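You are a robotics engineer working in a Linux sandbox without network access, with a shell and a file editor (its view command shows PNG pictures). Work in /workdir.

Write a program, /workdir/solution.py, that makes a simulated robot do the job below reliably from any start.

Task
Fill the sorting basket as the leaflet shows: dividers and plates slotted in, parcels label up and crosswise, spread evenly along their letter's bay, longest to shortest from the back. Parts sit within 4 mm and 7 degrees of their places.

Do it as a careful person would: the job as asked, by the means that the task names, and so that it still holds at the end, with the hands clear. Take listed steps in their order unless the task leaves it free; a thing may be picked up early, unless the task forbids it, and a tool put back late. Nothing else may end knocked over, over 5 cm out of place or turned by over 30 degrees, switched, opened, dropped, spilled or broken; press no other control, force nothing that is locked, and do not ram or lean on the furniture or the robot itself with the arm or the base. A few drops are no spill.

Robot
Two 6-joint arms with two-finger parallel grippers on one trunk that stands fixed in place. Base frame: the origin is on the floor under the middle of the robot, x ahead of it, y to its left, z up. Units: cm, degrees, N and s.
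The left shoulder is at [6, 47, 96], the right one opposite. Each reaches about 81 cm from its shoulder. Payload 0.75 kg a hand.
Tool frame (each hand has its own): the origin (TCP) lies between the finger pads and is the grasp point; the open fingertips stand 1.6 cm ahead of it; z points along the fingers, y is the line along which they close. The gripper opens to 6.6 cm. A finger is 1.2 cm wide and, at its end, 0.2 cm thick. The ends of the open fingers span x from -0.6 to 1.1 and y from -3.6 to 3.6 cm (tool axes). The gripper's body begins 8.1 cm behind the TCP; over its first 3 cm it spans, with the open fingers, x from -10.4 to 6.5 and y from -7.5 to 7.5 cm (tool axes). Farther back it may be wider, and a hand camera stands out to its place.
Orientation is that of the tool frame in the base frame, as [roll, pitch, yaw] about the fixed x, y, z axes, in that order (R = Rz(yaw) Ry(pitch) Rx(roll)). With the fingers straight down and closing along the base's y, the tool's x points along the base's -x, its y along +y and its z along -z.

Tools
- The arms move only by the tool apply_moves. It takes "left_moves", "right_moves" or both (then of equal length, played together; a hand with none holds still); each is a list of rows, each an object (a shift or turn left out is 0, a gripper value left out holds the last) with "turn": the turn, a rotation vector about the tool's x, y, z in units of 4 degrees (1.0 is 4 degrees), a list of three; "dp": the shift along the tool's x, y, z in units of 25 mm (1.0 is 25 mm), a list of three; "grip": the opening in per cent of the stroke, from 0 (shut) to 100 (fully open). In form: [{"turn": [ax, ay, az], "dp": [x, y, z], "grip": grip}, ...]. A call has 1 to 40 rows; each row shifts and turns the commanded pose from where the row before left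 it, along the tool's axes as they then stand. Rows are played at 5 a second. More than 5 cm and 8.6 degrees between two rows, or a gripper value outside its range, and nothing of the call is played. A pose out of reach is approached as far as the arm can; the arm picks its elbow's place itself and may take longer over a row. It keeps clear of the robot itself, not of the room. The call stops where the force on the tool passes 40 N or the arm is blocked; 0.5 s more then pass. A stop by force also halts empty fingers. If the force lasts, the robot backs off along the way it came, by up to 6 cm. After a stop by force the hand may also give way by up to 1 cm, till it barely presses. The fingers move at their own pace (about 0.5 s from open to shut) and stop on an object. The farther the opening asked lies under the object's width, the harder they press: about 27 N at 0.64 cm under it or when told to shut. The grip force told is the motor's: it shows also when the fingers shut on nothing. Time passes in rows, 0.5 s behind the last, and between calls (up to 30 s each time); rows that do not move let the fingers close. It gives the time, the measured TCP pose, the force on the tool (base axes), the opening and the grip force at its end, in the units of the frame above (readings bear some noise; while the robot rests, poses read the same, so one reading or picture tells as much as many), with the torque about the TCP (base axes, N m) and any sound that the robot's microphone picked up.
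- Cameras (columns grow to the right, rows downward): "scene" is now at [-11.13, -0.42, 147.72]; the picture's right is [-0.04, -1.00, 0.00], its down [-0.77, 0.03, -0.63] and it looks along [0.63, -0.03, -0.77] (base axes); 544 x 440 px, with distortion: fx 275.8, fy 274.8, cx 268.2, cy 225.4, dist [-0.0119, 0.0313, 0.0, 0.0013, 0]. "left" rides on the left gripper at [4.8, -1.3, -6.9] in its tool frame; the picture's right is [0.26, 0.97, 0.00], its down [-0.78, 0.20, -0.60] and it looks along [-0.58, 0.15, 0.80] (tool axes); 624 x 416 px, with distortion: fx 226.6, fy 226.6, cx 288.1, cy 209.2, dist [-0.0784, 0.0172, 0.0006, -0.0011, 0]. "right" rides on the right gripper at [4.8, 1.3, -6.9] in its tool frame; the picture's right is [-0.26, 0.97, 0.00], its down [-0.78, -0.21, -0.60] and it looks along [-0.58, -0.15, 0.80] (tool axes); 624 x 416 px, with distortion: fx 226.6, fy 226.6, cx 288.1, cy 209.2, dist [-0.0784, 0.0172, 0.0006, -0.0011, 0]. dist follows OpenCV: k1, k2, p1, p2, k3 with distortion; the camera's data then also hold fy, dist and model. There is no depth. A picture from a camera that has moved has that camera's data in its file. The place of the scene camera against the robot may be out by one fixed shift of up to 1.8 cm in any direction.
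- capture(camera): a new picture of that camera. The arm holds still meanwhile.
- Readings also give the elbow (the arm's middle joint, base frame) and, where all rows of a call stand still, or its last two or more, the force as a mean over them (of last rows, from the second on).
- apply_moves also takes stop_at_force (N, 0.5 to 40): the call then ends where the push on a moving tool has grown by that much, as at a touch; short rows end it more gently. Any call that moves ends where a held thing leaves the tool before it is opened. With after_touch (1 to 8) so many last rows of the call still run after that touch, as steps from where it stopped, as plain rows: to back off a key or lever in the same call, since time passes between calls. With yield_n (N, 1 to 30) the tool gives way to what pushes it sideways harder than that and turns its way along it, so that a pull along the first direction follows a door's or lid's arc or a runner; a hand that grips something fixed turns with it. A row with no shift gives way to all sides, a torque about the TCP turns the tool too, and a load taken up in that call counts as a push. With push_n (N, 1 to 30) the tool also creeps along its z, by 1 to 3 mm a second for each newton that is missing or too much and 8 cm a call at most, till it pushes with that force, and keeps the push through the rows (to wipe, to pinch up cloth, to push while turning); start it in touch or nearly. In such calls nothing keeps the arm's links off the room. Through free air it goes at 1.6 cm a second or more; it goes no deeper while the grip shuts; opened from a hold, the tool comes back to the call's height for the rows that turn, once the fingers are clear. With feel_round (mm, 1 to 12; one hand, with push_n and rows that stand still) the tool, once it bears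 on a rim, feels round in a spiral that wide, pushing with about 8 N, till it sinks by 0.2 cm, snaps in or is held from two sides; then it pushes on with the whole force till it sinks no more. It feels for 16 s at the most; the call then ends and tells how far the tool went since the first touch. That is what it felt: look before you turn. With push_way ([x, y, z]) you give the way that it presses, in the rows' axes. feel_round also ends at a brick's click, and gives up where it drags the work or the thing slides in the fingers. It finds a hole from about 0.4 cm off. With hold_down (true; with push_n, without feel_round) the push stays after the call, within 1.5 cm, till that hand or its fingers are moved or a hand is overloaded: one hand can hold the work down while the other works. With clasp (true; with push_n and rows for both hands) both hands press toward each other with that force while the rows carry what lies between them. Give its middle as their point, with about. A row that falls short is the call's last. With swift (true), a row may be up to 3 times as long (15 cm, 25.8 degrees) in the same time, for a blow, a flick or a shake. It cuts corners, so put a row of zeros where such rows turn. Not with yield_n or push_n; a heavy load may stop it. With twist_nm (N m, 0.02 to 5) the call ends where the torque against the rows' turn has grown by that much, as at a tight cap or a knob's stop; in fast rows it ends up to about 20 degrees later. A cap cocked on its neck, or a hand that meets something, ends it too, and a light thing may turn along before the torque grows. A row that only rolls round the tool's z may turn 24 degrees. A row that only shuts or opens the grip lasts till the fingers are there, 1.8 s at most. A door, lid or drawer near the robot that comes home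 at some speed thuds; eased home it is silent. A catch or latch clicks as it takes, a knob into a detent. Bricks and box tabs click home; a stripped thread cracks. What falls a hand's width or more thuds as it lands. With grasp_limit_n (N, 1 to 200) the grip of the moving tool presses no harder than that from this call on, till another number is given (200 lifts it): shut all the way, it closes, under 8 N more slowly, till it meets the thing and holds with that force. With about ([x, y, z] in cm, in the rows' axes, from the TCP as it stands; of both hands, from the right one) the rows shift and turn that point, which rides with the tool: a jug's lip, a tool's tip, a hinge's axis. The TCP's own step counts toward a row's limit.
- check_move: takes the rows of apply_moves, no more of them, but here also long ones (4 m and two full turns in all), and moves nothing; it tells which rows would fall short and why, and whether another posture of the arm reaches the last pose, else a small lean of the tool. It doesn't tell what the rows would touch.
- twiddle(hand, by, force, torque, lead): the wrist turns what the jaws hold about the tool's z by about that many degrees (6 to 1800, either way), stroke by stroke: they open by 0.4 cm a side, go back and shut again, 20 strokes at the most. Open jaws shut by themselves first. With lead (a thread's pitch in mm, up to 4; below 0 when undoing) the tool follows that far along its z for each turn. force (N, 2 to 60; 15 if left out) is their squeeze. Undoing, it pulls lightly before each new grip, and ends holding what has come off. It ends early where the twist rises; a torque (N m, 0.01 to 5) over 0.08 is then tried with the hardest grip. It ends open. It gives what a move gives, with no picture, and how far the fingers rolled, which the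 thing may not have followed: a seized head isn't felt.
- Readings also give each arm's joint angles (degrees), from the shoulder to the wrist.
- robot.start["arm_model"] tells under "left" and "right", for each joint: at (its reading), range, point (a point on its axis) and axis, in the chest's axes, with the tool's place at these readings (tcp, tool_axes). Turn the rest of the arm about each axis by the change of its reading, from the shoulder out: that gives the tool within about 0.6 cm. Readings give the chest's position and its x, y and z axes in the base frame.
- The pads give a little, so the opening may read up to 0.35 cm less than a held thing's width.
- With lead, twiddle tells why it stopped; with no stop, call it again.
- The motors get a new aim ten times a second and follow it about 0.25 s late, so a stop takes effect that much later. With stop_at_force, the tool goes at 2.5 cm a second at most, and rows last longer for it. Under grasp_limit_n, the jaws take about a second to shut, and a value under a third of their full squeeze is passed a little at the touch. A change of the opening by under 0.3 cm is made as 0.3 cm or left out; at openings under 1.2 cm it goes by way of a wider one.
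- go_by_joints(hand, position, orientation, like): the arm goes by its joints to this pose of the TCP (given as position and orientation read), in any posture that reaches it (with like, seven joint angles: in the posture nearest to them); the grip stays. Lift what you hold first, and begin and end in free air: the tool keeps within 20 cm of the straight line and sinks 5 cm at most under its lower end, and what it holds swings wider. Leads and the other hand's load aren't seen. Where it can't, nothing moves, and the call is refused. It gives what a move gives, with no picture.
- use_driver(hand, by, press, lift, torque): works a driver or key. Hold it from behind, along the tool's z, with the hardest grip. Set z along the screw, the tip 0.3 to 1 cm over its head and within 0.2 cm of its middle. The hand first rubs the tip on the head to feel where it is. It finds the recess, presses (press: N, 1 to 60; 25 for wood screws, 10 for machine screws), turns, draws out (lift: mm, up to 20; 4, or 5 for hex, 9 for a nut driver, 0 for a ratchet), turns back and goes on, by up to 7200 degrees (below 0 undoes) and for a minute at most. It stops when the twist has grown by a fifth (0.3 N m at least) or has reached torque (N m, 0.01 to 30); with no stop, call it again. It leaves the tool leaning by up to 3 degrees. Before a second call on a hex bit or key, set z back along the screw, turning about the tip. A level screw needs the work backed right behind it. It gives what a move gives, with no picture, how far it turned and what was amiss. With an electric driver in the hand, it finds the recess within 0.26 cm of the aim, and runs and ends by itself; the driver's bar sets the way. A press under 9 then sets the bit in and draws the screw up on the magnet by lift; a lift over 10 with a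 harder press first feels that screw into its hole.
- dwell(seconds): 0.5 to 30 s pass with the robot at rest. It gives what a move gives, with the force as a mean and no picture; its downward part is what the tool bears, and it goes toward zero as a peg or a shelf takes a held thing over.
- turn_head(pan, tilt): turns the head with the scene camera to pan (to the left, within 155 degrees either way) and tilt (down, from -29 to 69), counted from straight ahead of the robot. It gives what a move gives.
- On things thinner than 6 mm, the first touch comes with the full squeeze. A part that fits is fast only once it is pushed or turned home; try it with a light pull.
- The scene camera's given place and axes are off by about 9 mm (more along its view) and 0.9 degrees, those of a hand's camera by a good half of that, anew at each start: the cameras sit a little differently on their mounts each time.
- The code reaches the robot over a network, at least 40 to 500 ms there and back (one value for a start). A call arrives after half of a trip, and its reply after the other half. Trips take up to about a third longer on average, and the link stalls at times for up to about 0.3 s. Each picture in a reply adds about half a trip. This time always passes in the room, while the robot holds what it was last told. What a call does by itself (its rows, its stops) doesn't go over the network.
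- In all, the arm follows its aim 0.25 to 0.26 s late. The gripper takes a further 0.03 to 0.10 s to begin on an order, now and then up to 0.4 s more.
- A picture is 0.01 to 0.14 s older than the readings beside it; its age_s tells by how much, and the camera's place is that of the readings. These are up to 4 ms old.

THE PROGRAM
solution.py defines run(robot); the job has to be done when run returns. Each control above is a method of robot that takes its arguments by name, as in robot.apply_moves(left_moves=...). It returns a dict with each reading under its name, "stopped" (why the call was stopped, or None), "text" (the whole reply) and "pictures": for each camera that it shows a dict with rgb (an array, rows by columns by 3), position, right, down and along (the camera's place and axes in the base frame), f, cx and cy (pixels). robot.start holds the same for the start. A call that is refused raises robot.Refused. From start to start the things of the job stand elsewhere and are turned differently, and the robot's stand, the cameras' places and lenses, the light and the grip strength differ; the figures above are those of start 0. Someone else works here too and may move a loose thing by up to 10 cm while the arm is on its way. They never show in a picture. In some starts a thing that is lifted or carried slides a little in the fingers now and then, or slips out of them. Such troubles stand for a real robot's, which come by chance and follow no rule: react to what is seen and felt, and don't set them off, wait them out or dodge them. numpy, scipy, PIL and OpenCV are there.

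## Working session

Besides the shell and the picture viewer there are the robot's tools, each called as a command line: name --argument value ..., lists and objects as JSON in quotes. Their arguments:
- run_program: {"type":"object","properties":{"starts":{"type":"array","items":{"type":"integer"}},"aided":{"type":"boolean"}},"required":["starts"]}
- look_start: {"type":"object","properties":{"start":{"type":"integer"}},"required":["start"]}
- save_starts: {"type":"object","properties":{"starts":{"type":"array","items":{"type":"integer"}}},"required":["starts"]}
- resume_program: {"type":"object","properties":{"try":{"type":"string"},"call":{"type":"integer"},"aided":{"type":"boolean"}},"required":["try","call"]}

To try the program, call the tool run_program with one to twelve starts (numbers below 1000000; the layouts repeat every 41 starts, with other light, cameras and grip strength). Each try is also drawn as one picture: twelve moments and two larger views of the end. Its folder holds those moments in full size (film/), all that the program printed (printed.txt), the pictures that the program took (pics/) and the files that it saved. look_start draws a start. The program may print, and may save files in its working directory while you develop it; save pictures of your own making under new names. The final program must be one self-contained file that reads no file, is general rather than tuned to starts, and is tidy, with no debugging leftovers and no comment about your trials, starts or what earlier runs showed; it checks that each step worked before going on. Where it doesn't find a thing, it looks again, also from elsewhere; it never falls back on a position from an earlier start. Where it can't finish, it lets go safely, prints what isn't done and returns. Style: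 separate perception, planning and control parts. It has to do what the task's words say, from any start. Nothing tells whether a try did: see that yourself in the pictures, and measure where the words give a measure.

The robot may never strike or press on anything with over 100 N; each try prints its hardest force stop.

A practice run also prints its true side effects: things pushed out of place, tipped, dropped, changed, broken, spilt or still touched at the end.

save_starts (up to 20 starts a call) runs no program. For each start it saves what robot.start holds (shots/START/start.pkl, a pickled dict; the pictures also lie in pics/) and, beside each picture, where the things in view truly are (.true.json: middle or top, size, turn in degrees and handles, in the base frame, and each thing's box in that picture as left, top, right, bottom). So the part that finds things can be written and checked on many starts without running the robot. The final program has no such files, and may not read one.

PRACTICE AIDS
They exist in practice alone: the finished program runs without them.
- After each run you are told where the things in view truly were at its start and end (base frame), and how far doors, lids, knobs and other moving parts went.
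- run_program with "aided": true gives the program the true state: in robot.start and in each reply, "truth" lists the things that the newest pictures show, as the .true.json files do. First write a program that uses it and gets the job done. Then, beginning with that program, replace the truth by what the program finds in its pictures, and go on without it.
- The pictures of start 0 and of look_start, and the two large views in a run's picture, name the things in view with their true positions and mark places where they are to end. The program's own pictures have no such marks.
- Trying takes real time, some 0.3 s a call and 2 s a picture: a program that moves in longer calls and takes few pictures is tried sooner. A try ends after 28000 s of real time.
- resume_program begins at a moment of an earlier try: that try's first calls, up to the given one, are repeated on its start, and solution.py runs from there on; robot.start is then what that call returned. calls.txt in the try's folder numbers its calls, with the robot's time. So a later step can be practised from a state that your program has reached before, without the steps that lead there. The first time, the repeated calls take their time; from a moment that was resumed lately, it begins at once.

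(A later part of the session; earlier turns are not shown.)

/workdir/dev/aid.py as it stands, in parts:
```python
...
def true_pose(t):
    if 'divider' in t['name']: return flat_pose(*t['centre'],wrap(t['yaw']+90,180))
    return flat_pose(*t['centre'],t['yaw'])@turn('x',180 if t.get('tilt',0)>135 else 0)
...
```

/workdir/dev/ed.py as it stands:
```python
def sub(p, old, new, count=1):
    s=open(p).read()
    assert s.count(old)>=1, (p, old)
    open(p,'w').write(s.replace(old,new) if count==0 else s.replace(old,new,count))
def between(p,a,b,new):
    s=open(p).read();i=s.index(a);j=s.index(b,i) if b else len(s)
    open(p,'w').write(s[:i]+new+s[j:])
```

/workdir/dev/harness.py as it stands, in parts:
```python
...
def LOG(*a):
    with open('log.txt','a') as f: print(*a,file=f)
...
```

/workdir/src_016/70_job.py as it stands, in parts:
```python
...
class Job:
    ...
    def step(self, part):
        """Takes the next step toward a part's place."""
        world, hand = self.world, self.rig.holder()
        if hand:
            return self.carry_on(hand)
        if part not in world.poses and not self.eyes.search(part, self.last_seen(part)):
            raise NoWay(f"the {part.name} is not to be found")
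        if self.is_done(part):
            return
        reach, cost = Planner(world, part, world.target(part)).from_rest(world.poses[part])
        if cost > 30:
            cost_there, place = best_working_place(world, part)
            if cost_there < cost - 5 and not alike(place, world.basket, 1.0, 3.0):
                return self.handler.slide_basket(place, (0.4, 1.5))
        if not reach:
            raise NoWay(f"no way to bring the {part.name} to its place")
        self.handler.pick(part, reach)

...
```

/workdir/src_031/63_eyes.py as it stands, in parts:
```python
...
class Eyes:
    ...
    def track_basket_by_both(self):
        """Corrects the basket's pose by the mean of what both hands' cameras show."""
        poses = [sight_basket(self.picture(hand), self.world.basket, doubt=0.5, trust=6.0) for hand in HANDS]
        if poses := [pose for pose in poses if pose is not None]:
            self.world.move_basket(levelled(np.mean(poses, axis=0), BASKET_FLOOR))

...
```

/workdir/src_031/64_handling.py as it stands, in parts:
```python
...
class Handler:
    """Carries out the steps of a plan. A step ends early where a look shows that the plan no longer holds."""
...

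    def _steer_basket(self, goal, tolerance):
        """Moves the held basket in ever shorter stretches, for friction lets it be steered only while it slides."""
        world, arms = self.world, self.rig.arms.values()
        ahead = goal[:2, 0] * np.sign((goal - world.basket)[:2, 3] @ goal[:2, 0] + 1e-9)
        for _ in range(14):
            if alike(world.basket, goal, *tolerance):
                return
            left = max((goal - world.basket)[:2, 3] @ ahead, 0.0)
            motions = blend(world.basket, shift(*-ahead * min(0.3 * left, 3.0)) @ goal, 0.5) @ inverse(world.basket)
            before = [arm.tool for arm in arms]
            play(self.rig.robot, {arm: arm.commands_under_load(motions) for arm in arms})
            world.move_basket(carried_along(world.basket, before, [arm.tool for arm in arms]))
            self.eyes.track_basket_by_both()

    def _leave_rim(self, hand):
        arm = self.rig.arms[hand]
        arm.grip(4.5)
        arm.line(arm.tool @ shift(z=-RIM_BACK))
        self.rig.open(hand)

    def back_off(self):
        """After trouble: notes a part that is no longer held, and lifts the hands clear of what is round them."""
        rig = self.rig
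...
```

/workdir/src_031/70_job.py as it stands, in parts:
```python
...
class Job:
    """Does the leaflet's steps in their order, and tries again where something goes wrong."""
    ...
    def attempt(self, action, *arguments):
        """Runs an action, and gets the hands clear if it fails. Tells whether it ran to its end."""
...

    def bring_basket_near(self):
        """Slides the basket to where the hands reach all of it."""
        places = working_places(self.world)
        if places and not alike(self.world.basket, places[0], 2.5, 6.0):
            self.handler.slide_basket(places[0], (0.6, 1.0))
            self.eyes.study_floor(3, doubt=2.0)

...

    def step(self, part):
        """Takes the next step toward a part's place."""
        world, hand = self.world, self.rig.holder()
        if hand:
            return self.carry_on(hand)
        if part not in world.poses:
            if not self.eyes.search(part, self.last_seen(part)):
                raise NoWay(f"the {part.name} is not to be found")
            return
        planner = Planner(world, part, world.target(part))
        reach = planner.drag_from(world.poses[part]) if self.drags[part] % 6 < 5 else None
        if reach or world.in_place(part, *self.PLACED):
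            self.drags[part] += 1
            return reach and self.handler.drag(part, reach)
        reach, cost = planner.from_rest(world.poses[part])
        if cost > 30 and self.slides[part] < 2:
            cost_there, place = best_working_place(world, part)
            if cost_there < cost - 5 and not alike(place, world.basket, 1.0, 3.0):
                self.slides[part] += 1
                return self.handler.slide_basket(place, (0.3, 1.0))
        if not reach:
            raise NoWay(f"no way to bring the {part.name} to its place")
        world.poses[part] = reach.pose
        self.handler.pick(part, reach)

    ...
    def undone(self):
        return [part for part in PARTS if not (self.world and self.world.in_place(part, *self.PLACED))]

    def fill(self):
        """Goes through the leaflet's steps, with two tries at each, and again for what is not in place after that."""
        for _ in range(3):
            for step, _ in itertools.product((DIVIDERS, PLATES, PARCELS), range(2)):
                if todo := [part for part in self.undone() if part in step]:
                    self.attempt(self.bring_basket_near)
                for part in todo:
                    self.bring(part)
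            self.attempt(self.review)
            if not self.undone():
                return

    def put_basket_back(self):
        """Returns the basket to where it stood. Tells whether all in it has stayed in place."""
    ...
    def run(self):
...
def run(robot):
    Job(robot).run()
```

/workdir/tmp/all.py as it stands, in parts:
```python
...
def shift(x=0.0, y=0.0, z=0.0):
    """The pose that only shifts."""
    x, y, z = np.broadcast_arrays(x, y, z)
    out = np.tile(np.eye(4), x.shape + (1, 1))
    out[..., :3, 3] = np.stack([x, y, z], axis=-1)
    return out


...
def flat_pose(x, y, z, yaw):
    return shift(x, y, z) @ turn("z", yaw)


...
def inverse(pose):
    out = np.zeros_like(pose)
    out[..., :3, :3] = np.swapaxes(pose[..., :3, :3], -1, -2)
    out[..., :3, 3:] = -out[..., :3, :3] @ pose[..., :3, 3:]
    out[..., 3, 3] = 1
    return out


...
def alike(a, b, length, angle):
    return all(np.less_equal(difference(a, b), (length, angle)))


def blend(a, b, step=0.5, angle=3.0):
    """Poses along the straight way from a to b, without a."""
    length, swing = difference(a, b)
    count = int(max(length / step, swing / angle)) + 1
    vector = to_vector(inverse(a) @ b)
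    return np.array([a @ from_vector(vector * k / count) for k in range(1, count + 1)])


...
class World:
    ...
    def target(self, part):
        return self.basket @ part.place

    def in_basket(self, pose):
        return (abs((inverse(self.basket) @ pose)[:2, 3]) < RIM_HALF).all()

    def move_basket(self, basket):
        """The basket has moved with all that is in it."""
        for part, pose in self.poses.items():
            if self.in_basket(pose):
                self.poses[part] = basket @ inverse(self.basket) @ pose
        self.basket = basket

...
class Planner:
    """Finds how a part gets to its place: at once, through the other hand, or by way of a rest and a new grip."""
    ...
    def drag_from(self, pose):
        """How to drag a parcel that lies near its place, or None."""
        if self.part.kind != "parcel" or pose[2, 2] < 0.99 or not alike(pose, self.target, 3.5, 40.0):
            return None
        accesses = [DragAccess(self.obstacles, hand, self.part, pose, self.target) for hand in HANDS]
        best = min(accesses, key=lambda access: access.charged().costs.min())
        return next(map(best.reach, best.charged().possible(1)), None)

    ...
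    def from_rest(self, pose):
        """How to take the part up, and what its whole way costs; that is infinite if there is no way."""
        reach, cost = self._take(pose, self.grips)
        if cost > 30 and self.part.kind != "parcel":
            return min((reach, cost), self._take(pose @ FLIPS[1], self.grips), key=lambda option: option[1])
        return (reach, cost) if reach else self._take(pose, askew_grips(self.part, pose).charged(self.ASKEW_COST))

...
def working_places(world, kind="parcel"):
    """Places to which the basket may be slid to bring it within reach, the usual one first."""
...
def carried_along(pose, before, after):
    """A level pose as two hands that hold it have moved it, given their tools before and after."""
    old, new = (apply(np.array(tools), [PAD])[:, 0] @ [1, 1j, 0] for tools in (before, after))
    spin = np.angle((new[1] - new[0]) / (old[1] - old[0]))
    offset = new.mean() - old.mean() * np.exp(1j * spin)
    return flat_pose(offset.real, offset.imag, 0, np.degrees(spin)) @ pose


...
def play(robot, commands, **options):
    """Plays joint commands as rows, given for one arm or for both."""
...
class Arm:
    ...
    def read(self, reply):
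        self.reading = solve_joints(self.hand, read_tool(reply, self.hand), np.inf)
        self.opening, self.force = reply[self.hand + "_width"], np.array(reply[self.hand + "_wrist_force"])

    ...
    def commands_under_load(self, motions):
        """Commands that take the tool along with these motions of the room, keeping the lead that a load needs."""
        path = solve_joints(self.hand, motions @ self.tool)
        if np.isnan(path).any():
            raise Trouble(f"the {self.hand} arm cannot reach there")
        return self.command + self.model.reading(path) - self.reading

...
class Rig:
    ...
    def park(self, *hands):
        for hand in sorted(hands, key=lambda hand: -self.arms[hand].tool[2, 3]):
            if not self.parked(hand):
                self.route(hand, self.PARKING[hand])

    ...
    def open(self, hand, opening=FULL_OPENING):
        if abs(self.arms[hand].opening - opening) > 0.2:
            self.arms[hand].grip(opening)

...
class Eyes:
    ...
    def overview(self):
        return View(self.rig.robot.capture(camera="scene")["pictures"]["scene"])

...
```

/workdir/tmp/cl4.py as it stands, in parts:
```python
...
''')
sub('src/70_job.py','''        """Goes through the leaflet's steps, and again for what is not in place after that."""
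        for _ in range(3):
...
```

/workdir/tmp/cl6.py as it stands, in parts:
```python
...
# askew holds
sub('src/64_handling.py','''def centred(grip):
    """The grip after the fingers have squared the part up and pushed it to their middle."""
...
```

```bash
cd /workdir; cat dev/ed.py; cat src/30_kit.py; cat dev/e13.py dev/e14.py
```

```text
def sub(p, old, new, count=1):
    s=open(p).read()
    assert s.count(old)>=1, (p, old)
    open(p,'w').write(s.replace(old,new) if count==0 else s.replace(old,new,count))
def between(p,a,b,new):
    s=open(p).read();i=s.index(a);j=s.index(b,i) if b else len(s)
    open(p,'w').write(s[:i]+new+s[j:])
# ======================================================================================================================
# Model of the kit
#
# The basket frame lies on the middle of the basket's floor, with x to its back and y to its left. The frame of a part
# lies in its middle: x along its length, y across it, z up, so that a parcel's letter stands upright toward +y.
# ======================================================================================================================

TABLE_TOP, BOARD_TOP, BASKET_FLOOR = 75.0, 75.8, 76.2
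BOARD_HALF, LIP_HALF, BASKET_ON_BOARD = np.array([19.0, 44.0]), np.array([0.4, 44.0, 1.5]), 1.2
LEAFLET_FOOT, LEAFLET_SIDE, LEAFLET_SLOPE, LEAFLET_TOP = 23.0, 8.0, 1.8, 103.0  # from the middle of the board
TABLE_FRONT, TABLE_SIDE, RIGHT_WALL = -20.5, 58.0, -68.5  # from the middle of the board
FLOOR_HALF, RIM_HALF, RIM_TOP = np.array([12.3, 16.3]), np.array([15.7, 19.6]), 10.7
RIM_PINCH, RIM_WIDTH = (-14.9, 9.7), 1.4  # x and z at which the front rim is held, and its width
SLOT_Y, RIB_TOP = 5.57, 5.75
POCKET_X, POCKET_TOP, POCKET_FLOOR = 15.1, 12.4, 10.85
SLOT_DEPTH = {"parcel": 0.0, "plate": POCKET_TOP - POCKET_FLOOR, "divider": RIB_TOP}
BAY_Y = {"A": 11.17, "B": 0.0, "C": -11.17}
HOLE_STEP = np.array([0.78, 0.39])
# The strokes of the letters, for a height of 1.
LETTERS = {"A": [[(-0.38, -0.48), (0, 0.5), (0.4, -0.5)], [(-0.25, -0.18), (0.28, -0.2)]],
           "B": [[(0.13, 0.03), (0.26, 0.21), (0.18, 0.44), (-0.37, 0.48), (-0.37, -0.47), (0.06, -0.51), (0.3, -0.33),
                  (0.32, -0.15), (0.13, 0.03), (-0.37, 0.04)]],
           "C": [[(0.3, 0.38), (0.07, 0.5), (-0.21, 0.4), (-0.38, 0.1), (-0.28, -0.32), (-0.06, -0.5), (0.17, -0.49),
                  (0.3, -0.39)]]}


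@dataclass(eq=False)
class Part:
    name: str
    kind: str
    size: np.ndarray
    place: np.ndarray  # in the basket frame
    letter: str = ""
    letter_height: float = 0.0
    label_skew: float = 0.0


def divider(name, y):
    return Part(name, "divider", np.array([27.2, 0.4, 7.8]), flat_pose(0, y, 3.9, 0))


def plate(letter):
    place = flat_pose(POCKET_X, BAY_Y[letter], POCKET_FLOOR + 2.75, -90)
    return Part(f"plate {letter}", "plate", np.array([4.0, 0.4, 5.5]), place, letter)


def parcel(name, letter, x, size, *label):
    place = flat_pose(x, BAY_Y[letter], size[2] / 2, -90)
    return Part(f"{name} parcel", "parcel", np.array(size), place, letter, *label)


# What the leaflet shows, in the order of its steps.
DIVIDERS = [divider("left divider", SLOT_Y), divider("right divider", -SLOT_Y)]
PLATES = [plate("A"), plate("C"), plate("B")]
PARCELS = [parcel("thick", "A", 8.68, (8.9, 4.9, 4.0), 2.01, -2.0),
           parcel("flat", "A", 1.68, (7.7, 4.1, 1.9), 1.97, 0.0),
           parcel("tiny", "A", -9.48, (4.7, 2.9, 1.8), 1.52, 1.7),
           parcel("roll", "A", -4.3, (6.5, 3.0, 2.4), 1.57, 0.0),
           parcel("long", "B", 7.9, (9.1, 4.5, 3.0), 2.2, 0.0),
           parcel("short", "B", -0.03, (6.9, 3.9, 2.6), 2.2, 1.0),
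           parcel("slim", "B", -7.9, (5.5, 2.9, 2.0), 1.66, 0.0),
           parcel("wide", "C", 7.98, (8.5, 5.3, 2.6), 2.07, -1.1),
           parcel("square", "C", -0.12, (6.1, 4.9, 3.2), 2.11, 0.0),
           parcel("stubby", "C", -8.03, (4.9, 3.3, 2.8), 1.84, 1.1)]
PARTS = DIVIDERS + PLATES + PARCELS


FLIPS = np.array([np.eye(4), turn("z", 180), turn("x", 180), turn("y", 180)])  # a box looks the same after these


def turned_like(pose, model):
    """Of the two ways round in which a divider or a plate looks the same, the one that is nearer to a model."""
    return pose if pose[:3, 0] @ model[:3, 0] > 0 else pose @ FLIPS[1]


def is_upright(part, pose):
    """Whether this is a divider or a plate that stands on its edge."""
    return part.kind != "parcel" and abs(pose[2, 2]) > 0.7


def is_hole(index):
    """Whether the basket's floor has a hole at these (row, half column) numbers; its middle has a blank patch."""
    row, column = np.moveaxis(index, -1, 0)
    blank = (row >= -2) & (row <= 3) & (column >= -12) & (column <= 14)
    return (abs(row) <= 14) & (abs(column) <= 38) & ((row + column) % 2 == 0) & ~blank


def basket_height(x, y):
    """The height of the basket over its floor at places in its frame, and not a number beside it."""
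    corner = 1.5
    beyond = np.hypot(np.maximum(abs(x) - FLOOR_HALF[0] + corner, 0), np.maximum(abs(y) - FLOOR_HALF[1] + corner, 0))
    height = np.interp(beyond - corner, [0, 1.7, 2.0, 3.45], [0, 8.9, RIM_TOP, RIM_TOP], right=np.nan)
    height = np.where((abs(x) < 5.4) & (height > 10), 11.3, height)
    height = np.where((abs(x) > 11.6) & (abs(abs(y) - SLOT_Y) < 0.5), np.maximum(height, RIB_TOP), height)
    pocket = (abs(x - POCKET_X) < 0.6) & (abs(wrap(y, BAY_Y["A"])) < 2.35) & (abs(y) < 15)
    return np.where(pocket, POCKET_TOP, height)


def rounded_outline(half, radius, z):
    """Points round a level rectangle with round corners."""
    angle = np.radians(np.linspace(0, 90, 4))
    quarter = np.column_stack([half[0] - radius + radius * np.cos(angle), half[1] - radius + radius * np.sin(angle)])
    flat = np.vstack([quarter * signs for signs in ((1, 1), (-1, 1), (-1, -1), (1, -1))])
    return np.column_stack([flat, np.full(len(flat), z)])


BASKET_SHAPE = np.vstack([rounded_outline(RIM_HALF, 4.0, RIM_TOP - 0.2), rounded_outline(FLOOR_HALF + 0.2, 1.5, -0.4)])
# Points on the outer edge of the rim, beside the corners, handles and pockets, each with its outward direction.
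RIM_EDGE = np.array([(-15.55, y, 10.45, -1, 0, 0) for y in np.arange(-15, 15.1, 1.25)]
                    + [(15.55, side * y, 10.45, 1, 0, 0) for side in (1, -1) for y in (3.5, 4.5, 5.5, 6.5, 7.5, 15)]
                    + [(end * x, side * 19.33, 10.45, 0, side, 0) for side in (1, -1) for end in (1, -1)
                       for x in (6.5, 7.5, 8.5, 9.5, 10.5, 11.5)])


def shape_of(part):
    """Points whose hull is the part."""
    half = part.size / 2
    if part.kind == "parcel":
        return np.vstack([rounded_outline(half - inset, 0.45 - inset, sign * (half[2] - drop))
                          for inset, drop in ((0.0, 0.45), (0.13, 0.13), (0.4, 0.0)) for sign in (-1, 1)])
    corners = box_corners(half)
    if part.kind == "divider":
        corners[corners[:, 2] < 0, 0] *= 0.915
    return corners


def label_half(parcel):
    return np.array([min(4.1, parcel.size[0] - 1.85), parcel.size[1] - 0.65]) / 2


def stands_of(part, pose):
    """The wooden blocks that hold a divider or a plate at first, each as a pose and half its size."""
    places, half = ((-8.0, 8.0), (1.5, 1.2, 0.85)) if part.kind == "divider" else ((0.0,), (2.6, 0.8, 0.6))
    return [(levelled(pose, BOARD_TOP + half[2]) @ shift(x), np.array(half)) for x in places]



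# ---- dev: drop a part on purpose during its lift
def arm_drops(J,S,heights):
    """heights: part -> list of (height, sideways)"""
    rig=J.rig;pick=Handler.pick
    def dropping(self,part,reach):
        if not heights.get(part): return pick(self,part,reach)
        pick_draw=Arm.draw_up
        def draw(arm,h):
            Arm.draw_up=pick_draw;start=arm.tool;H,side=heights[part].pop(0);ok=pick_draw(arm,min(h,H))
            arm.line(shift(-.17*max(H-{'parcel':2,'plate':4,'divider':8}[part.kind],0),0,H)@start,1.5)
            if H>6.5: arm.line(shift(*side)@arm.tool,1.5)
            arm.grip(arm.opening+.5);LOG('  DROPPED',part.name,'%.1f'%H,side)
            arm.line(shift(z=2)@arm.tool,1.5)
            raise Trouble('dropped on purpose')
        Arm.draw_up=draw
        try: return pick(self,part,reach)
        finally: Arm.draw_up=pick_draw
    Handler.pick=dropping
def seed_of(S): return int(abs(S.start['left_position'][0])*1000+abs(S.start['right_position'][1])*77)
def experiment(J,S):
    LIMIT[0]=3000;rng=np.random.default_rng(seed_of(S)+1)
    any(J.attempt(J.prepare) for _ in range(3))
    arm_drops(J,S,{p:[(rng.uniform(4,12),np.r_[rng.uniform(-3,0),rng.uniform(-1,3)])] for p in PLATES})
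    for step in (DIVIDERS,PLATES):
        J.attempt(J.bring_basket_near)
        for p in step: J.bring(p)
    J.attempt(J.rig.park,*HANDS)
    print('undone',[p.name for p in J.undone() if p.kind!='parcel'])
def experiment(J,S):
    prepare=Job.prepare
    def prep(self):
        prepare(self);w=self.world
        if w.home[0,3]>50 and not getattr(S,'laid',0):
            S.laid=1;p=PARCELS[int(abs(S.start['left_position'][0])*1000)%10]
            for _ in range(3):
                if not self.rig.holder() and p in w.poses:
                    reach,c=Planner(w,p,w.target(p)).from_rest(w.poses[p])
                    if reach: w.poses[p]=reach.pose;self.handler.pick(p,reach)
            if self.rig.holder(): self.handler.lay_down(self.rig.holder())
    Job.prepare=prep
    J.run()
```

```bash
cd /workdir && cat src/35_world.py src/10_geometry.py
```

```text
class World:
    """What is known of the room: where the basket stands and where each part lies."""

    def __init__(self, basket):
        self.home = self.basket = basket
        self.poses = {}  # of the parts that are at rest
        self.last_seen = {}  # the points at which parts went missing
        self.stands = []  # each as a pose and half its size
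        self.leaflet_side = LEAFLET_SIDE

    @property
    def board(self):
        return self.home @ shift(-BASKET_ON_BOARD, 0, BOARD_TOP - BASKET_FLOOR)

    def target(self, part):
        return self.basket @ part.place

    def in_basket(self, pose):
        return (abs((inverse(self.basket) @ pose)[:2, 3]) < RIM_HALF).all()

    def move_basket(self, basket):
        """The basket has moved with all that is in it."""
        for part, pose in self.poses.items():
            if self.in_basket(pose):
                self.poses[part] = basket @ inverse(self.basket) @ pose
        self.basket = basket

    def forget(self, part):
        self.last_seen[part] = self.poses.pop(part)[:3, 3]

    def settle(self, part, pose):
        """Enters a measured pose. A slot holds a divider or a plate more exactly than pictures can tell."""
        slots = [self.target(each) for each in PARTS if each.kind == part.kind != "parcel"]
        self.poses[part] = next((slot for slot in slots if alike(turned_like(pose, slot), slot, 0.45, 5.0)), pose)

    def add_stands(self):
        self.stands = [stand for part, pose in self.poses.items() if is_upright(part, pose)
                       for stand in stands_of(part, pose)]

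    def sort_dividers(self):
        """The dividers are alike, so the one that lies farther to the left is taken for the left one."""
        poses = [self.poses.pop(part) for part in DIVIDERS if part in self.poses]
        self.poses.update(zip(DIVIDERS, sorted(poses, key=lambda pose: -pose[1, 3])))

    def with_basket(self, basket):
        """The world as it would be with the basket at another place."""
        world = copy.copy(self)
        world.poses = dict(self.poses)
        world.move_basket(basket)
        return world

    @staticmethod
    def _local(frame, places):
        return np.moveaxis((places[..., :2] - frame[:2, 3]) @ frame[:2, :2], -1, 0)

    def ground(self, places):
        """The height of the table, the board or the basket's floor at these places."""
        height = np.full(places.shape[:-1], TABLE_TOP)
        for frame, half in ((self.board, BOARD_HALF), (self.basket, FLOOR_HALF)):
            x, y = self._local(frame, places)
            height = np.where((abs(x) < half[0]) & (abs(y) < half[1]), frame[2, 3], height)
        return height

    def on_table(self, places):
        x, y = self._local(self.board, places)
        return (x > TABLE_FRONT) & (abs(y) < TABLE_SIDE) & ((x < LEAFLET_FOOT) | (y < self.leaflet_side))

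    def fixtures(self, places):
        """The height of the basket's sides, the leaflet, the robot's own stand and the room's wall, and 0 elsewhere."""
        side = np.nan_to_num(basket_height(*self._local(self.basket, places)))
        x, y = self._local(self.board, places)
        leaflet = np.minimum(TABLE_TOP + (x - LEAFLET_FOOT) * LEAFLET_SLOPE, LEAFLET_TOP)
        shoulder = np.hypot(places[..., 0] - SHOULDER["left"][0], abs(places[..., 1]) - SHOULDER["left"][1])
        return np.max([(side > 0) * (BASKET_FLOOR + side), (x > LEAFLET_FOOT) * (y > self.leaflet_side) * leaflet,
                       (places[..., 0] < PLATFORM_FRONT) * PLATFORM_TOP, (shoulder < 11) * 104.0,
                       (y < RIGHT_WALL) * 250.0], axis=0)

    def is_free(self, point, without=()):
        return all(box_distance(apply(inverse(pose), [point]), -part.size / 2, part.size / 2) > 0.5
                   for part, pose in self.poses.items() if part not in without)

    def is_vacant(self, slot):
        return all(difference(slot, taken)[0] > 2 for taken in self.poses.values())

    def in_place(self, part, length, angle):
        return part in self.poses and alike(self.poses[part], self.target(part), length, angle)

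    def boxes(self, without=None):
        """The board's lip and the parts at rest, each as a pose and half its size."""
        lip = (self.board @ shift(BOARD_HALF[0] - LIP_HALF[0], 0, LIP_HALF[2]), LIP_HALF)
        return [lip] + [(pose, part.size / 2) for part, pose in self.poses.items() if part is not without]


class Relief:
    """The room as a map of heights."""

    CELL, CORNER, CELLS = 0.25, np.array([5.0, -84.0]), np.array([360, 624])

    def __init__(self, world, without=None, more_boxes=(), sink_ground=0.0):
        places = self.CORNER + self.CELL * (np.moveaxis(np.indices(self.CELLS), 0, -1) + 0.5)
        self.heights = np.maximum(world.ground(places) - sink_ground, world.fixtures(places)).astype(np.float32)
        for pose, half in [*world.boxes(without), *more_boxes]:
            corners = apply(pose, box_corners(half))
            cells = (corners[:, 1::-1] - self.CORNER[::-1]) / self.CELL - 0.5
            top = cv2.fillConvexPoly(np.zeros_like(self.heights), cv2.convexHull(np.round(8 * cells).astype(np.int32)),
                                     float(corners[:, 2].max()), shift=3)
            self.heights = np.maximum(self.heights, top)

    def at(self, points):
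        cells = np.clip(((points[..., :2] - self.CORNER) / self.CELL).astype(int), 0, self.CELLS - 1)
        return self.heights[cells[..., 0], cells[..., 1]]


"""Fill the sorting basket as its leaflet shows.

Lengths are in cm and angles in degrees. A pose is a 4 x 4 matrix, and most helpers also take stacks of poses.
The file has five parts: geometry and models, perception, planning, control, and the job itself.
"""
import collections
import contextlib
import copy
import functools
import itertools
from dataclasses import dataclass, field

import cv2
import numpy as np
from scipy import ndimage
from scipy.optimize import least_squares
from scipy.spatial import cKDTree
from scipy.spatial.transform import Rotation


class Trouble(Exception):
    """A step could not be done as planned."""


# ======================================================================================================================
# Geometry
# ======================================================================================================================

def shift(x=0.0, y=0.0, z=0.0):
    """The pose that only shifts."""
    x, y, z = np.broadcast_arrays(x, y, z)
    out = np.tile(np.eye(4), x.shape + (1, 1))
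    out[..., :3, 3] = np.stack([x, y, z], axis=-1)
    return out


def turn(axis, angle):
    """The pose that only turns, about the axis 'x', 'y' or 'z'."""
    angle = np.radians(angle)
    i, j = {"x": (1, 2), "y": (2, 0), "z": (0, 1)}[axis]
    out = np.tile(np.eye(4), np.shape(angle) + (1, 1))
    out[..., i, i] = out[..., j, j] = np.cos(angle)
    out[..., j, i] = np.sin(angle)
    out[..., i, j] = -np.sin(angle)
    return out


def make_pose(rotation, position):
    out = np.eye(4)
    out[:3, :3], out[:3, 3] = rotation, position
    return out


def flat_pose(x, y, z, yaw):
    return shift(x, y, z) @ turn("z", yaw)


def from_vector(vector):
    """The pose of a shift and a rotation vector."""
    return make_pose(Rotation.from_rotvec(vector[3:], degrees=True).as_matrix(), vector[:3])


def to_vector(pose):
    return np.r_[pose[:3, 3], Rotation.from_matrix(pose[:3, :3]).as_rotvec(degrees=True)]


def inverse(pose):
    out = np.zeros_like(pose)
    out[..., :3, :3] = np.swapaxes(pose[..., :3, :3], -1, -2)
    out[..., :3, 3:] = -out[..., :3, :3] @ pose[..., :3, 3:]
    out[..., 3, 3] = 1
    return out


def apply(pose, points):
    return np.asarray(points) @ np.swapaxes(pose[..., :3, :3], -1, -2) + pose[..., None, :3, 3]


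def yaw_of(pose):
    return np.degrees(np.arctan2(pose[..., 1, 0], pose[..., 0, 0]))


def levelled(pose, z):
    """The level pose at a height that has the place and the heading of a pose."""
    return flat_pose(*pose[:2, 3], z, yaw_of(pose))


def wrap(angle, period=360.0):
    return (angle + period / 2) % period - period / 2


def unit(vector):
    return vector / np.linalg.norm(vector, axis=-1, keepdims=True)


def difference(a, b):
    """How far two poses lie apart, as a length and an angle."""
    vector = to_vector(inverse(a) @ b)
    return np.linalg.norm(vector[:3]), np.linalg.norm(vector[3:])


def alike(a, b, length, angle):
    return all(np.less_equal(difference(a, b), (length, angle)))


def blend(a, b, step=0.5, angle=3.0):
    """Poses along the straight way from a to b, without a."""
    length, swing = difference(a, b)
    count = int(max(length / step, swing / angle)) + 1
    vector = to_vector(inverse(a) @ b)
    return np.array([a @ from_vector(vector * k / count) for k in range(1, count + 1)])


def grid(*axes):
    """All combinations of the values on the axes, as one array for each axis."""
    return [values.ravel() for values in np.meshgrid(*axes, indexing="ij")]


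def box_edges(low, high, spacing):
    """Points on the edges of a box."""
    points = np.column_stack(grid(*[np.linspace(a, b, int(np.ceil((b - a) / spacing)) + 1) for a, b in zip(low, high)]))
    return points[(np.isclose(points, low) | np.isclose(points, high)).sum(axis=1) >= 2]


def box_corners(half):
    return np.column_stack(grid((-1, 1), (-1, 1), (-1, 1))) * half


def box_distance(points, low, high):
    """The distance of points from a box, below zero inside it."""
    beyond = np.maximum(low - points, points - high)
    return np.linalg.norm(np.maximum(beyond, 0), axis=-1) + np.minimum(beyond.max(axis=-1), 0)
```

```bash
cd /workdir && for d in runs/02[4-9]_start* runs/03[02]_start*; do [ -f $d/log.txt ] && awk -v d=$d '/parcel t=/{p=$1" "$2} /^review/{p="after review"} /^slide to/{ if (p!="" && $0 !~ /\[0\. 0\.\]/) print d, p, $0}' $d/log.txt; done | cut -c1-120
python3 - <<'E'
import sys;sys.path.insert(0,'dev')
from ed import *
between('src/64_handling.py','    def _steer_basket','    def _leave_rim','''    def _steer_basket(self, goal, tolerance):
        """Moves the held basket in ever shorter stretches, for friction lets it be steered only while it slides.

        A pulled basket chatters and shakes its parcels about, unless it is pressed down a little and drawn briskly.
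        """
        world, arms = self.world, self.rig.arms.values()
        way = (goal - world.basket)[:2, 3] @ goal[:2, 0]
        ahead, pace, short = goal[:2, 0] * np.sign(way + 1e-9), 0.5, 0.3
        if way < -1 and any(world.in_basket(world.poses[part]) for part in PARCELS if part in world.poses):
            play(self.rig.robot, {arm: arm.commands_under_load(shift(z=[-0.6])) for arm in arms})
            pace, short = 1.5, 0.0
        for count in range(12):
            if alike(world.basket, goal, *np.multiply(tolerance, max(count / 3, 1))):
                return
            left = max((goal - world.basket)[:2, 3] @ ahead, 0.0)
            motions = blend(world.basket, shift(*-ahead * min(short * left, 3.0)) @ goal, pace) @ inverse(world.basket)
            before = [arm.tool for arm in arms]
            play(self.rig.robot, {arm: arm.commands_under_load(motions) for arm in arms})
            world.move_basket(carried_along(world.basket, before, [arm.tool for arm in arms]))
            self.eyes.track_basket_by_both()

''')
sub('src/70_job.py','''                if todo := [part for part in self.undone() if part in step]:
                    self.attempt(self.bring_basket_near)
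''','''                todo = [part for part in self.undone() if part in step]
                if not all(map(self.drag_for, todo)):
                    self.attempt(self.bring_basket_near)
''')
sub('src/70_job.py','''    def step(self, part):''','''    def drag_for(self, part):
        """How to drag a part to its place as the basket stands, or None."""
        if part in self.world.poses and self.drags[part] % 6 < 5:
            return Planner(self.world, part, self.world.target(part)).drag_from(self.world.poses[part])

    def step(self, part):''')
sub('src/70_job.py','''        planner = Planner(world, part, world.target(part))
        reach = planner.drag_from(world.poses[part]) if self.drags[part] % 6 < 5 else None
''','''        reach = self.drag_for(part)
''')
sub('src/70_job.py','''        reach, cost = planner.from_rest(world.poses[part])
''','''        reach, cost = Planner(world, part, world.target(part)).from_rest(world.poses[part])
''')
E
cat src/50_routes.py; cat src/63_eyes.py
```

```text
runs/024_start16 stubby parcel slide to [-12.96   4.12] t=973 real 1205 call 519 v120
runs/024_start9 roll parcel slide to [-10.72  -3.92] t=888 real 918 call 395 v95
runs/025_start14 square parcel slide to [-14.97  -4.12] t=992 real 999 call 489 v123
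runs/025_start14 after review slide to [-11.17  -2.09] t=1433 real 1455 call 719 v200
runs/028_start45 stubby parcel slide to [-15.06   3.78] t=1581 real 1616 call 800 v189
runs/028_start45 after review slide to [-12.97  -2.19] t=1830 real 1804 call 927 v220
runs/028_start70 short parcel slide to [-13.    -4.01] t=968 real 1024 call 472 v109
runs/028_start70 after review slide to [-13.     1.99] t=1513 real 1466 call 725 v165
runs/029_start86 stubby parcel slide to [-15.05   3.8 ] t=2460 real 2652 call 1391 v255
runs/030_start113 stubby parcel slide to [-5.01 -1.99] t=1094 real 1224 call 531 v122
runs/030_start127 stubby parcel slide to [-15.05   3.82] t=1506 real 1769 call 778 v181
runs/030_start57 stubby parcel slide to [-12.96   4.14] t=1373 real 1675 call 602 v141
runs/030_start72 stubby parcel slide to [-5.04 -1.98] t=1161 real 1290 call 556 v122
# ======================================================================================================================
# Planning: obstacles, routes and viewpoints
# ======================================================================================================================

class Obstacles(Relief):
    """Tells how far points are from touching anything. It knows the greatest height within each of its margins."""

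    MARGINS = np.array([0.0, 0.25, 0.5, 0.75, 1.0, 1.5, 2.25, 3.0], np.float32)
    GROUND_GRACE = 0.4  # the hand may come this much nearer to the ground than to other things

    def __init__(self, world, without=None):
        super().__init__(world, without, world.stands, self.GROUND_GRACE)
        self.heights = np.stack([self._widened(margin) for margin in self.MARGINS], axis=-1)
        self.airborne = []  # functions that give the distance of points from something in the air

    def _widened(self, margin):
        steps = np.arange(-margin, margin + 0.01, self.CELL)
        return cv2.dilate(self.heights, (np.hypot(*np.meshgrid(steps, steps)) < margin + 0.05).astype(np.uint8))

    def clearance(self, points):
        """The least clearance of each set of points."""
        gaps = points[..., 2:].astype(np.float32) - self.at(points)
        least = np.minimum(gaps.min(axis=-2), self.MARGINS).max(axis=-1)
        return np.min([least] + [distance(points).min(axis=-1) for distance in self.airborne], axis=0)


def plan_route(obstacles, hand, start, goal, points, margin=2.9):
    """Joint angles that take these points of the tool frame from the start to the goal, over all obstacles."""
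    ends = obstacles.clearance(apply(tool_pose(hand, np.array([start, goal])), points))
    best, best_lack = None, np.inf
    raisings = [np.array([0, -by, bend * by, 0, -(bend - 1) * by, 0]) for by in (5, 10, 17, 26) for bend in (0, 0.6)]
    choices = itertools.product([np.zeros(6)] + raisings, repeat=2)
    for first, last in sorted(choices, key=lambda pair: -pair[0][1] - pair[1][1]):
        corners = np.array([start, *np.clip([start + first, goal + last], JOINT_LOW - 4, JOINT_HIGH + 4), goal])
        along = np.r_[0, np.cumsum(np.linalg.norm(np.diff(corners, axis=0) * JOINT_LEVER, axis=1) + 1e-6)]
        stations = np.linspace(0, along[-1], int(along[-1] / 1.2) + 2)
        path = np.column_stack([np.interp(stations, along, column) for column in corners.T])
        wanted = np.minimum(ends[0] + 0.25 * (stations - 2).clip(0), ends[1] + 0.25 * (stations[::-1] - 2).clip(0))
        clearance = obstacles.clearance(apply(tool_pose(hand, path), points))
        lack = (np.minimum(wanted, margin) - clearance).max() + 10 * (clearance.min() < min(0.2, *ends))
        if lack < best_lack:
            best, best_lack = corners[1:], lack
        if lack < 0.3:
            break
    if best_lack > 2.0:
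        raise Trouble(f"no free route for the {hand} arm")
    return best


@dataclass
class Viewpoints:
    joints: np.ndarray
    tilt: np.ndarray
    distance: np.ndarray
    sight: np.ndarray  # the direction from the camera to what it looks at


def find_viewpoints(obstacles, hand, mount, target, distances, points, lowest=0.0):
    """Postures from which the hand's camera has a free look at a target, past its own fingers."""
    tilt, azimuth, roll, distance = grid((0, 13, 26, 39, 52), range(0, 360, 30), range(0, 360, 30), distances)
    sights = shift(*target) @ turn("z", azimuth) @ turn("y", 180 - tilt) @ turn("z", roll) @ shift(z=-distance)
    tools = sights @ inverse(shift(*mount[:3, 3]) @ turn("y", -14) @ turn("x", -5 * SIDE[hand]))
    joints = solve_joints(hand, tools)
    usable = np.nonzero((joint_room(joints) > 4) & ((tilt > 0) | (azimuth == 0)))[0]
    room = apply(tools[usable], points)
    rays = target - np.linspace(2.5, 20, 24)[:, None] * sights[usable, None, :3, 2]
    usable = usable[(obstacles.clearance(room) > 2.2) & (room[..., 2].min(axis=1, initial=np.inf) > lowest)
                    & (obstacles.clearance(rays) > 0.2)]
    return Viewpoints(joints[usable], tilt[usable], distance[usable], sights[usable, :3, 2])


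def travel(joints, start):
    return np.linalg.norm((joints - start) * JOINT_LEVER, axis=-1)


# ======================================================================================================================
# Control: where to look
# ======================================================================================================================

class Eyes:
    """Takes the cameras to what has to be seen, and enters what they show in the world."""

    SURVEY = {"left": ((-11, 29), (-11, 41), (1, 41), (1, 29), (13, 29), (13, 41)),
              "right": ((-11, -28), (-8, -38), (8, -38), (2, -27), (12, -27))}  # on the board

    def __init__(self, rig):
        self.rig = rig
        self.tints = {}
        self.scene_error = np.eye(4)
        self.vouched_for = set()  # parts that have just been seen well

    @property
    def world(self):
        return self.rig.world

    def picture(self, hand):
        view = View(self.rig.robot.capture(camera=hand)["pictures"][hand], hand, self.rig.arms[hand].opening)
        view.board_tint = self.tints.get(hand)
        return self.rig.calibration.correct(view)

    def overview(self):
        return View(self.rig.robot.capture(camera="scene")["pictures"]["scene"])

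    def look_at(self, point, hands=HANDS, earlier=(), lowest=0.0):
        """A near and steep picture of a point, from another side than the earlier ones, or None."""
        choices = []
        for hand in hands:
            options = self.rig.viewpoints(hand, point, (22, 26, 31), lowest)
            costs = 0.2 * options.distance + 0.002 * options.tilt ** 2
            for view in earlier:
                costs = costs + 8 * ramp(options.sight @ unit(point - view.pose[:3, 3]), 0.85, 1.0)
            choices.append((costs.min(initial=np.inf) + 3 * self.rig.parked(hand), hand, options, costs))
        for _, hand, options, costs in sorted(choices, key=lambda choice: choice[0]):
            if self.rig.go_to_view(hand, options, costs):
                return self.picture(hand)
        return None

    # The basket

    def find_basket(self):
        """Finds the basket, and learns from its floor where the hands and their cameras truly are."""
        rig, rough = self.rig, spot_basket(View(self.rig.robot.start["pictures"]["scene"]))
        for pan, tilt in ((0, 50), (15, 45), (-15, 45), (0, 60)):
            if rough is None:
                rig.robot.turn_head(pan=pan, tilt=tilt)
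                rough = spot_basket(self.overview())
        if rough is None:
            raise Trouble("the basket is not to be seen")
        rig.world = World(rough)
        rig.park(*HANDS)
        for hand in HANDS:
            rig.open(hand)
        if self.study_floor(7, doubt=5.0, lowest=BASKET_FLOOR + 18) < 4:
            raise Trouble("a hand's camera does not make out the basket's floor")
        for hand in 2 * HANDS:
            basket = rig.calibration.add_fingers(hand)
            if basket is not None:
                self.world.basket = basket
        self.world.home = self.world.basket
        self.scene_error = self.world.basket @ inverse(rough)

    def study_floor(self, count, doubt, lowest=0.0):
        """Refines the calibration by looks at the basket's floor. Tells how many were good for the worse hand."""
        self.rig.calibration.new_basket_place(self.world.basket)
        return min([self._study_floor(hand, count, doubt, lowest) for hand in sorted(HANDS, key=self.rig.parked)])

    def _study_floor(self, hand, count, doubt, lowest):
        calibration, good = self.rig.calibration, 0
        tried = [sighting.view.joints for sighting, _ in calibration.sightings if sighting.view.hand == hand]
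        spots = itertools.cycle(((0, 0), (4, 8), (4, -8), (-4, 6), (-4, -6)))
        for spot in itertools.islice(spots, 2 * count + 2):
            options = self.rig.viewpoints(hand, (self.world.basket @ shift(*spot))[:3, 3], (22, 26, 30, 35), lowest)
            novelty = np.min([np.linalg.norm((options.joints - joints) * [2, 1.5, 1, 1, 1, 0.5], axis=1)
                              for joints in tried] + [np.full(len(options.joints), 90.0)], axis=0)
            costs = 0.3 * options.distance + 0.002 * options.tilt ** 2 - 0.1 * novelty
            if not self.rig.go_to_view(hand, options, costs):
                continue
            view = self.picture(hand)
            tried.append(view.joints)
            sighting = sight_floor(view, self.world.basket, doubt if good < 3 else 1.5)
            basket = calibration.add(sighting) if sighting and sighting.certain else None
            if basket is not None:
                self.world.move_basket(basket)
                good += 1
                if good == count:
                    break
        return good

    def track_basket(self, view, **options):
        """Corrects the basket's pose from a view. Tells whether the view showed it."""
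        basket = sight_basket(view, self.world.basket, **options)
        if basket is not None:
            self.world.move_basket(basket)
        return basket is not None

    def track_basket_by_both(self):
        """Corrects the basket's pose by the mean of what both hands' cameras show."""
        poses = [sight_basket(self.picture(hand), self.world.basket, doubt=0.5, trust=6.0) for hand in HANDS]
        if poses := [pose for pose in poses if pose is not None]:
            self.world.move_basket(levelled(np.mean(poses, axis=0), BASKET_FLOOR))

    def relocate_basket(self):
        """Finds the basket anew, first from afar and then from near by. Gives the last view."""
        self.rig.park(*HANDS)
        rough, views = spot_basket(self.overview()), []
        if rough is not None and not alike(self.scene_error @ rough, self.world.basket, 2.0, 6.0):
            self.world.move_basket(self.scene_error @ rough)
        for spot in ((0, 0), (-5, 0), (-3, 11), (-3, -11), (4, 11), (4, -11)):
            if view := self.look_at((self.world.basket @ shift(*spot))[:3, 3], earlier=views):
                views.append(view)
                if self.track_basket(view, trust=0.0):
                    return view
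        if not (views and self.track_basket(views[0])):
            raise Trouble("the basket's floor is not to be seen")
        return views[0]

    # Parts at rest

    def missing(self):
        held = [held.part for held in self.rig.held.values() if held]
        return [part for part in PARTS if part not in self.world.poses and part not in held]

    def survey(self):
        """Finds the parts on the board on both sides of the basket, and the leaflet behind it."""
        world, zones = self.world, []
        for hand in sorted(HANDS, key=self.rig.parked):
            points = apply(world.board, [(x, y, 3.0) for x, y in self.SURVEY[hand]])
            views = list(filter(None, (self.look_at(point, [hand], lowest=BOARD_TOP + 15) for point in points)))
            if not views:
                raise Trouble(f"the {hand} hand's camera does not get to see the board")
            self.tints[hand] = board_tint(views, world)
            for view in views:
                view.board_tint = self.tints[hand]
            zones.append(Zone(views, (world.board @ shift(0, 34 * SIDE[hand]))[:3, 3], 26.0))
        self.rig.park(*HANDS)
        world.leaflet_side = leaflet_side(self.overview(), inverse(self.scene_error) @ world.board)
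        find_parts(zones, PARTS, world)
        world.add_stands()
        world.sort_dividers()

    def search(self, part, near):
        """Looks for a part round a point, and then all over the table. Tells whether it is found."""
        world = self.world
        if part.kind != "parcel" and world.in_basket(shift(*near)) and world.is_vacant(world.target(part)):
            world.poses[part] = world.target(part)
            self.measure(part)
            if part in world.poses:
                return True
        spots = apply(world.board, np.column_stack(grid((-12, 2, 16, 28), range(-49, 50, 14), (0,))))
        spots = spots[world.on_table(spots)]
        spots = spots[np.argsort(np.linalg.norm((spots - near)[:, :2], axis=1))]
        return any(self._find_at(part, spot) for spot in (near, *spots))

    def _find_at(self, part, spot):
        spot, views = np.r_[spot[:2], self.world.ground(spot) + 3.0], []
        while len(views) < 3 and (view := self.look_at(spot, earlier=views)):
            views.append(view)
        if views:
            find_parts([Zone(views, spot, 12.0)], self.missing(), self.world)
        if part in self.world.poses:
            self.vouched_for.add(part)
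        return part in self.world.poses

    def confirm(self, part, hand):
        """Corrects the pose of the part under a hand. Tells whether it is there, and else takes a better look."""
        view, vouched_for = self.picture(hand), part in self.vouched_for
        self.vouched_for.discard(part)
        if self.world.in_basket(self.world.poses[part]):
            self.track_basket(view)
        pose = refit_resting(view, part, self.world)
        if pose is not None:
            self.world.poses[part] = pose
        elif not vouched_for:
            self.measure(part)
            self.vouched_for |= {part} & self.world.poses.keys()
        return pose is not None or vouched_for

    def measure(self, part, view=None):
        """Measures where a part lies, in a view or in better ones. Forgets it if it is gone. Gives the last view."""
        world, views = self.world, []
        for looks in range(3):
            if looks or not view:
                view = self.look_at(world.poses[part][:3, 3], earlier=views) or view
                views += [view] if view else []
            if view and (not world.in_basket(world.poses[part]) or self.track_basket(view) or looks == 2):
                pose = refit_resting(view, part, world)
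                if pose is not None:
                    world.settle(part, pose)
                    return view
        world.forget(part)
        return view

    # Parts in the hand

    def watch(self, hand):
        """Brings the free hand's camera to see the face, an edge and the foot of a held plate. Tells whether it did."""
        looker, held = other(hand), self.rig.held[hand]
        pose = self.rig.arms[hand].tool @ inverse(held.grip)
        self.rig.open(looker)
        near_corner = (shift(y=2.0 * SIDE[looker]) @ pose @ shift(z=-2.2))[:3, 3]
        options = self.rig.viewpoints(looker, near_corner, (19, 23, 28))
        costs = 0.15 * options.distance + 10 * ((abs(options.sight @ pose[:3, :3]) - 0.57) ** 2).sum(axis=1)
        costs[options.sight[:, 1] * SIDE[looker] > -0.25] = np.inf
        return self.rig.go_to_view(looker, options, costs + 2.0 * (options.sight[:, 0] < 0))

    def held_pose(self, view, hand, lowest=0.0):
        """Where a view shows the part that a hand holds, or None. A plate has to be seen from the other hand."""
        held, arm = self.rig.held[hand], self.rig.arms[hand]
        pose = arm.tool @ inverse(held.grip)
        if held.part.kind == "parcel":
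            return refit_held_parcel(view, held.part, pose, arm.tool)
        if held.part.kind == "plate" and view.hand != hand:
            return refit_held_plate(view, held.part, pose, arm.tool, arm.opening, lowest)
        return None

    def check_grip(self, hand, looker=None):
        """Corrects what is known of how a hand holds its part. Gives the picture."""
        view = self.picture(looker or hand)
        pose = self.held_pose(view, hand)
        if pose is not None:
            self.rig.held[hand].grip = inverse(pose) @ self.rig.arms[hand].tool
        return view
```

```bash
cd /workdir && git status 2>/dev/null | head -1; grep -n "drag_for" -A1 src/70_job.py; python3 - <<'E'
import sys;sys.path.insert(0,'dev')
from ed import *
s=open('src/70_job.py').read()
if 'if not all(map(self.drag_for, todo)):\n                    self.attempt(self.bring_basket_near)' in s:
    sub('src/70_job.py','''                if not all(map(self.drag_for, todo)):
                    self.attempt(self.bring_basket_near)
''','''                self.attempt(self.bring_basket_near, todo)
''')
    sub('src/70_job.py','''    def bring_basket_near(self):
        """Slides the basket to where the hands reach all of it."""
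        places = working_places(self.world)
''','''    def bring_basket_near(self, parts):
        """Slides the basket to where the hands reach all of it, unless the parts can be dragged as it stands."""
        places = [] if all(map(self.drag_for, parts)) else working_places(self.world)
''')
E
sed -i 's/J.attempt(J.bring_basket_near)/J.attempt(J.bring_basket_near,step)/' dev/e1[1-3].py; grep -n "bring_basket_near" -r src dev/*.py; sed -n '/def _steer_basket/,/def _leave_rim/p' src/64_handling.py
cat > dev/e15.py <<'E'
def experiment(J,S):
    LIMIT[0]=4500
    def snap():
        J.rig.park(*HANDS);J.eyes.overview();T=S.truth;b=T['sorting basket'];B=flat_pose(*b['centre'][:2],BASKET_FLOOR,b['yaw']+90)
        return {p.name[:5]:(inverse(B)@true_pose(T[p.name])-p.place)[:2,3] for p in PARCELS if p.name in T}
    slide=Handler.slide_basket
    def logged(self,goal,tol):
        a=snap();way=(goal-J.world.basket)[:2,3];slide(self,goal,tol);b=snap()
        LOG('SHIFT',way,'|',' '.join('%s %.1f,%.1f'%(k,*(b[k]-a[k])) for k in a if abs(a[k]).max()<3 and abs(b[k]-a[k]).max()>.15))
    Handler.slide_basket=logged
    bring=Job.bring
    def more(self,part):
        bring(self,part)
        if part is PARCELS[1] and not getattr(S,'once',0):
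            S.once=1;here=J.world.basket
            J.attempt(J.handler.slide_basket,shift(4)@here,(.3,1.));J.attempt(J.handler.slide_basket,here,(.3,1.))
    Job.bring=more
    J.run()
    for _ in range(2):
        J.attempt(J.bring_basket_near,PLATES);J.attempt(J.review);J.fill();J.put_basket_back()
    J.attempt(J.rig.park,*HANDS);print('undone',[p.name for p in J.undone()])
E
dev/mk.sh e15
```

```text
63:    def drag_for(self, part):
64-        """How to drag a part to its place as the basket stands, or None."""
--
77:        reach = self.drag_for(part)
78-        if reach or world.in_place(part, *self.PLACED):
--
138:                if not all(map(self.drag_for, todo)):
139-                    self.attempt(self.bring_basket_near)
src/70_job.py:49:    def bring_basket_near(self, parts):
src/70_job.py:138:                self.attempt(self.bring_basket_near, todo)
dev/e11.py:5:        J.attempt(J.bring_basket_near,step)
dev/e12.py:25:    J.attempt(J.bring_basket_near,step)
dev/e13.py:26:        J.attempt(J.bring_basket_near,step)
    def _steer_basket(self, goal, tolerance):
        """Moves the held basket in ever shorter stretches, for friction lets it be steered only while it slides.

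        A pulled basket chatters and shakes its parcels about, unless it is pressed down a little and drawn briskly.
        """
        world, arms = self.world, self.rig.arms.values()
        way = (goal - world.basket)[:2, 3] @ goal[:2, 0]
        ahead, pace, short = goal[:2, 0] * np.sign(way + 1e-9), 0.5, 0.3
        if way < -1 and any(world.in_basket(world.poses[part]) for part in PARCELS if part in world.poses):
            play(self.rig.robot, {arm: arm.commands_under_load(shift(z=[-0.6])) for arm in arms})
            pace, short = 1.5, 0.0
        for count in range(12):
            if alike(world.basket, goal, *np.multiply(tolerance, max(count / 3, 1))):
                return
            left = max((goal - world.basket)[:2, 3] @ ahead, 0.0)
            motions = blend(world.basket, shift(*-ahead * min(short * left, 3.0)) @ goal, pace) @ inverse(world.basket)
            before = [arm.tool for arm in arms]
            play(self.rig.robot, {arm: arm.commands_under_load(motions) for arm in arms})
            world.move_basket(carried_along(world.basket, before, [arm.tool for arm in arms]))
            self.eyes.track_basket_by_both()

    def _leave_rim(self, hand):
```

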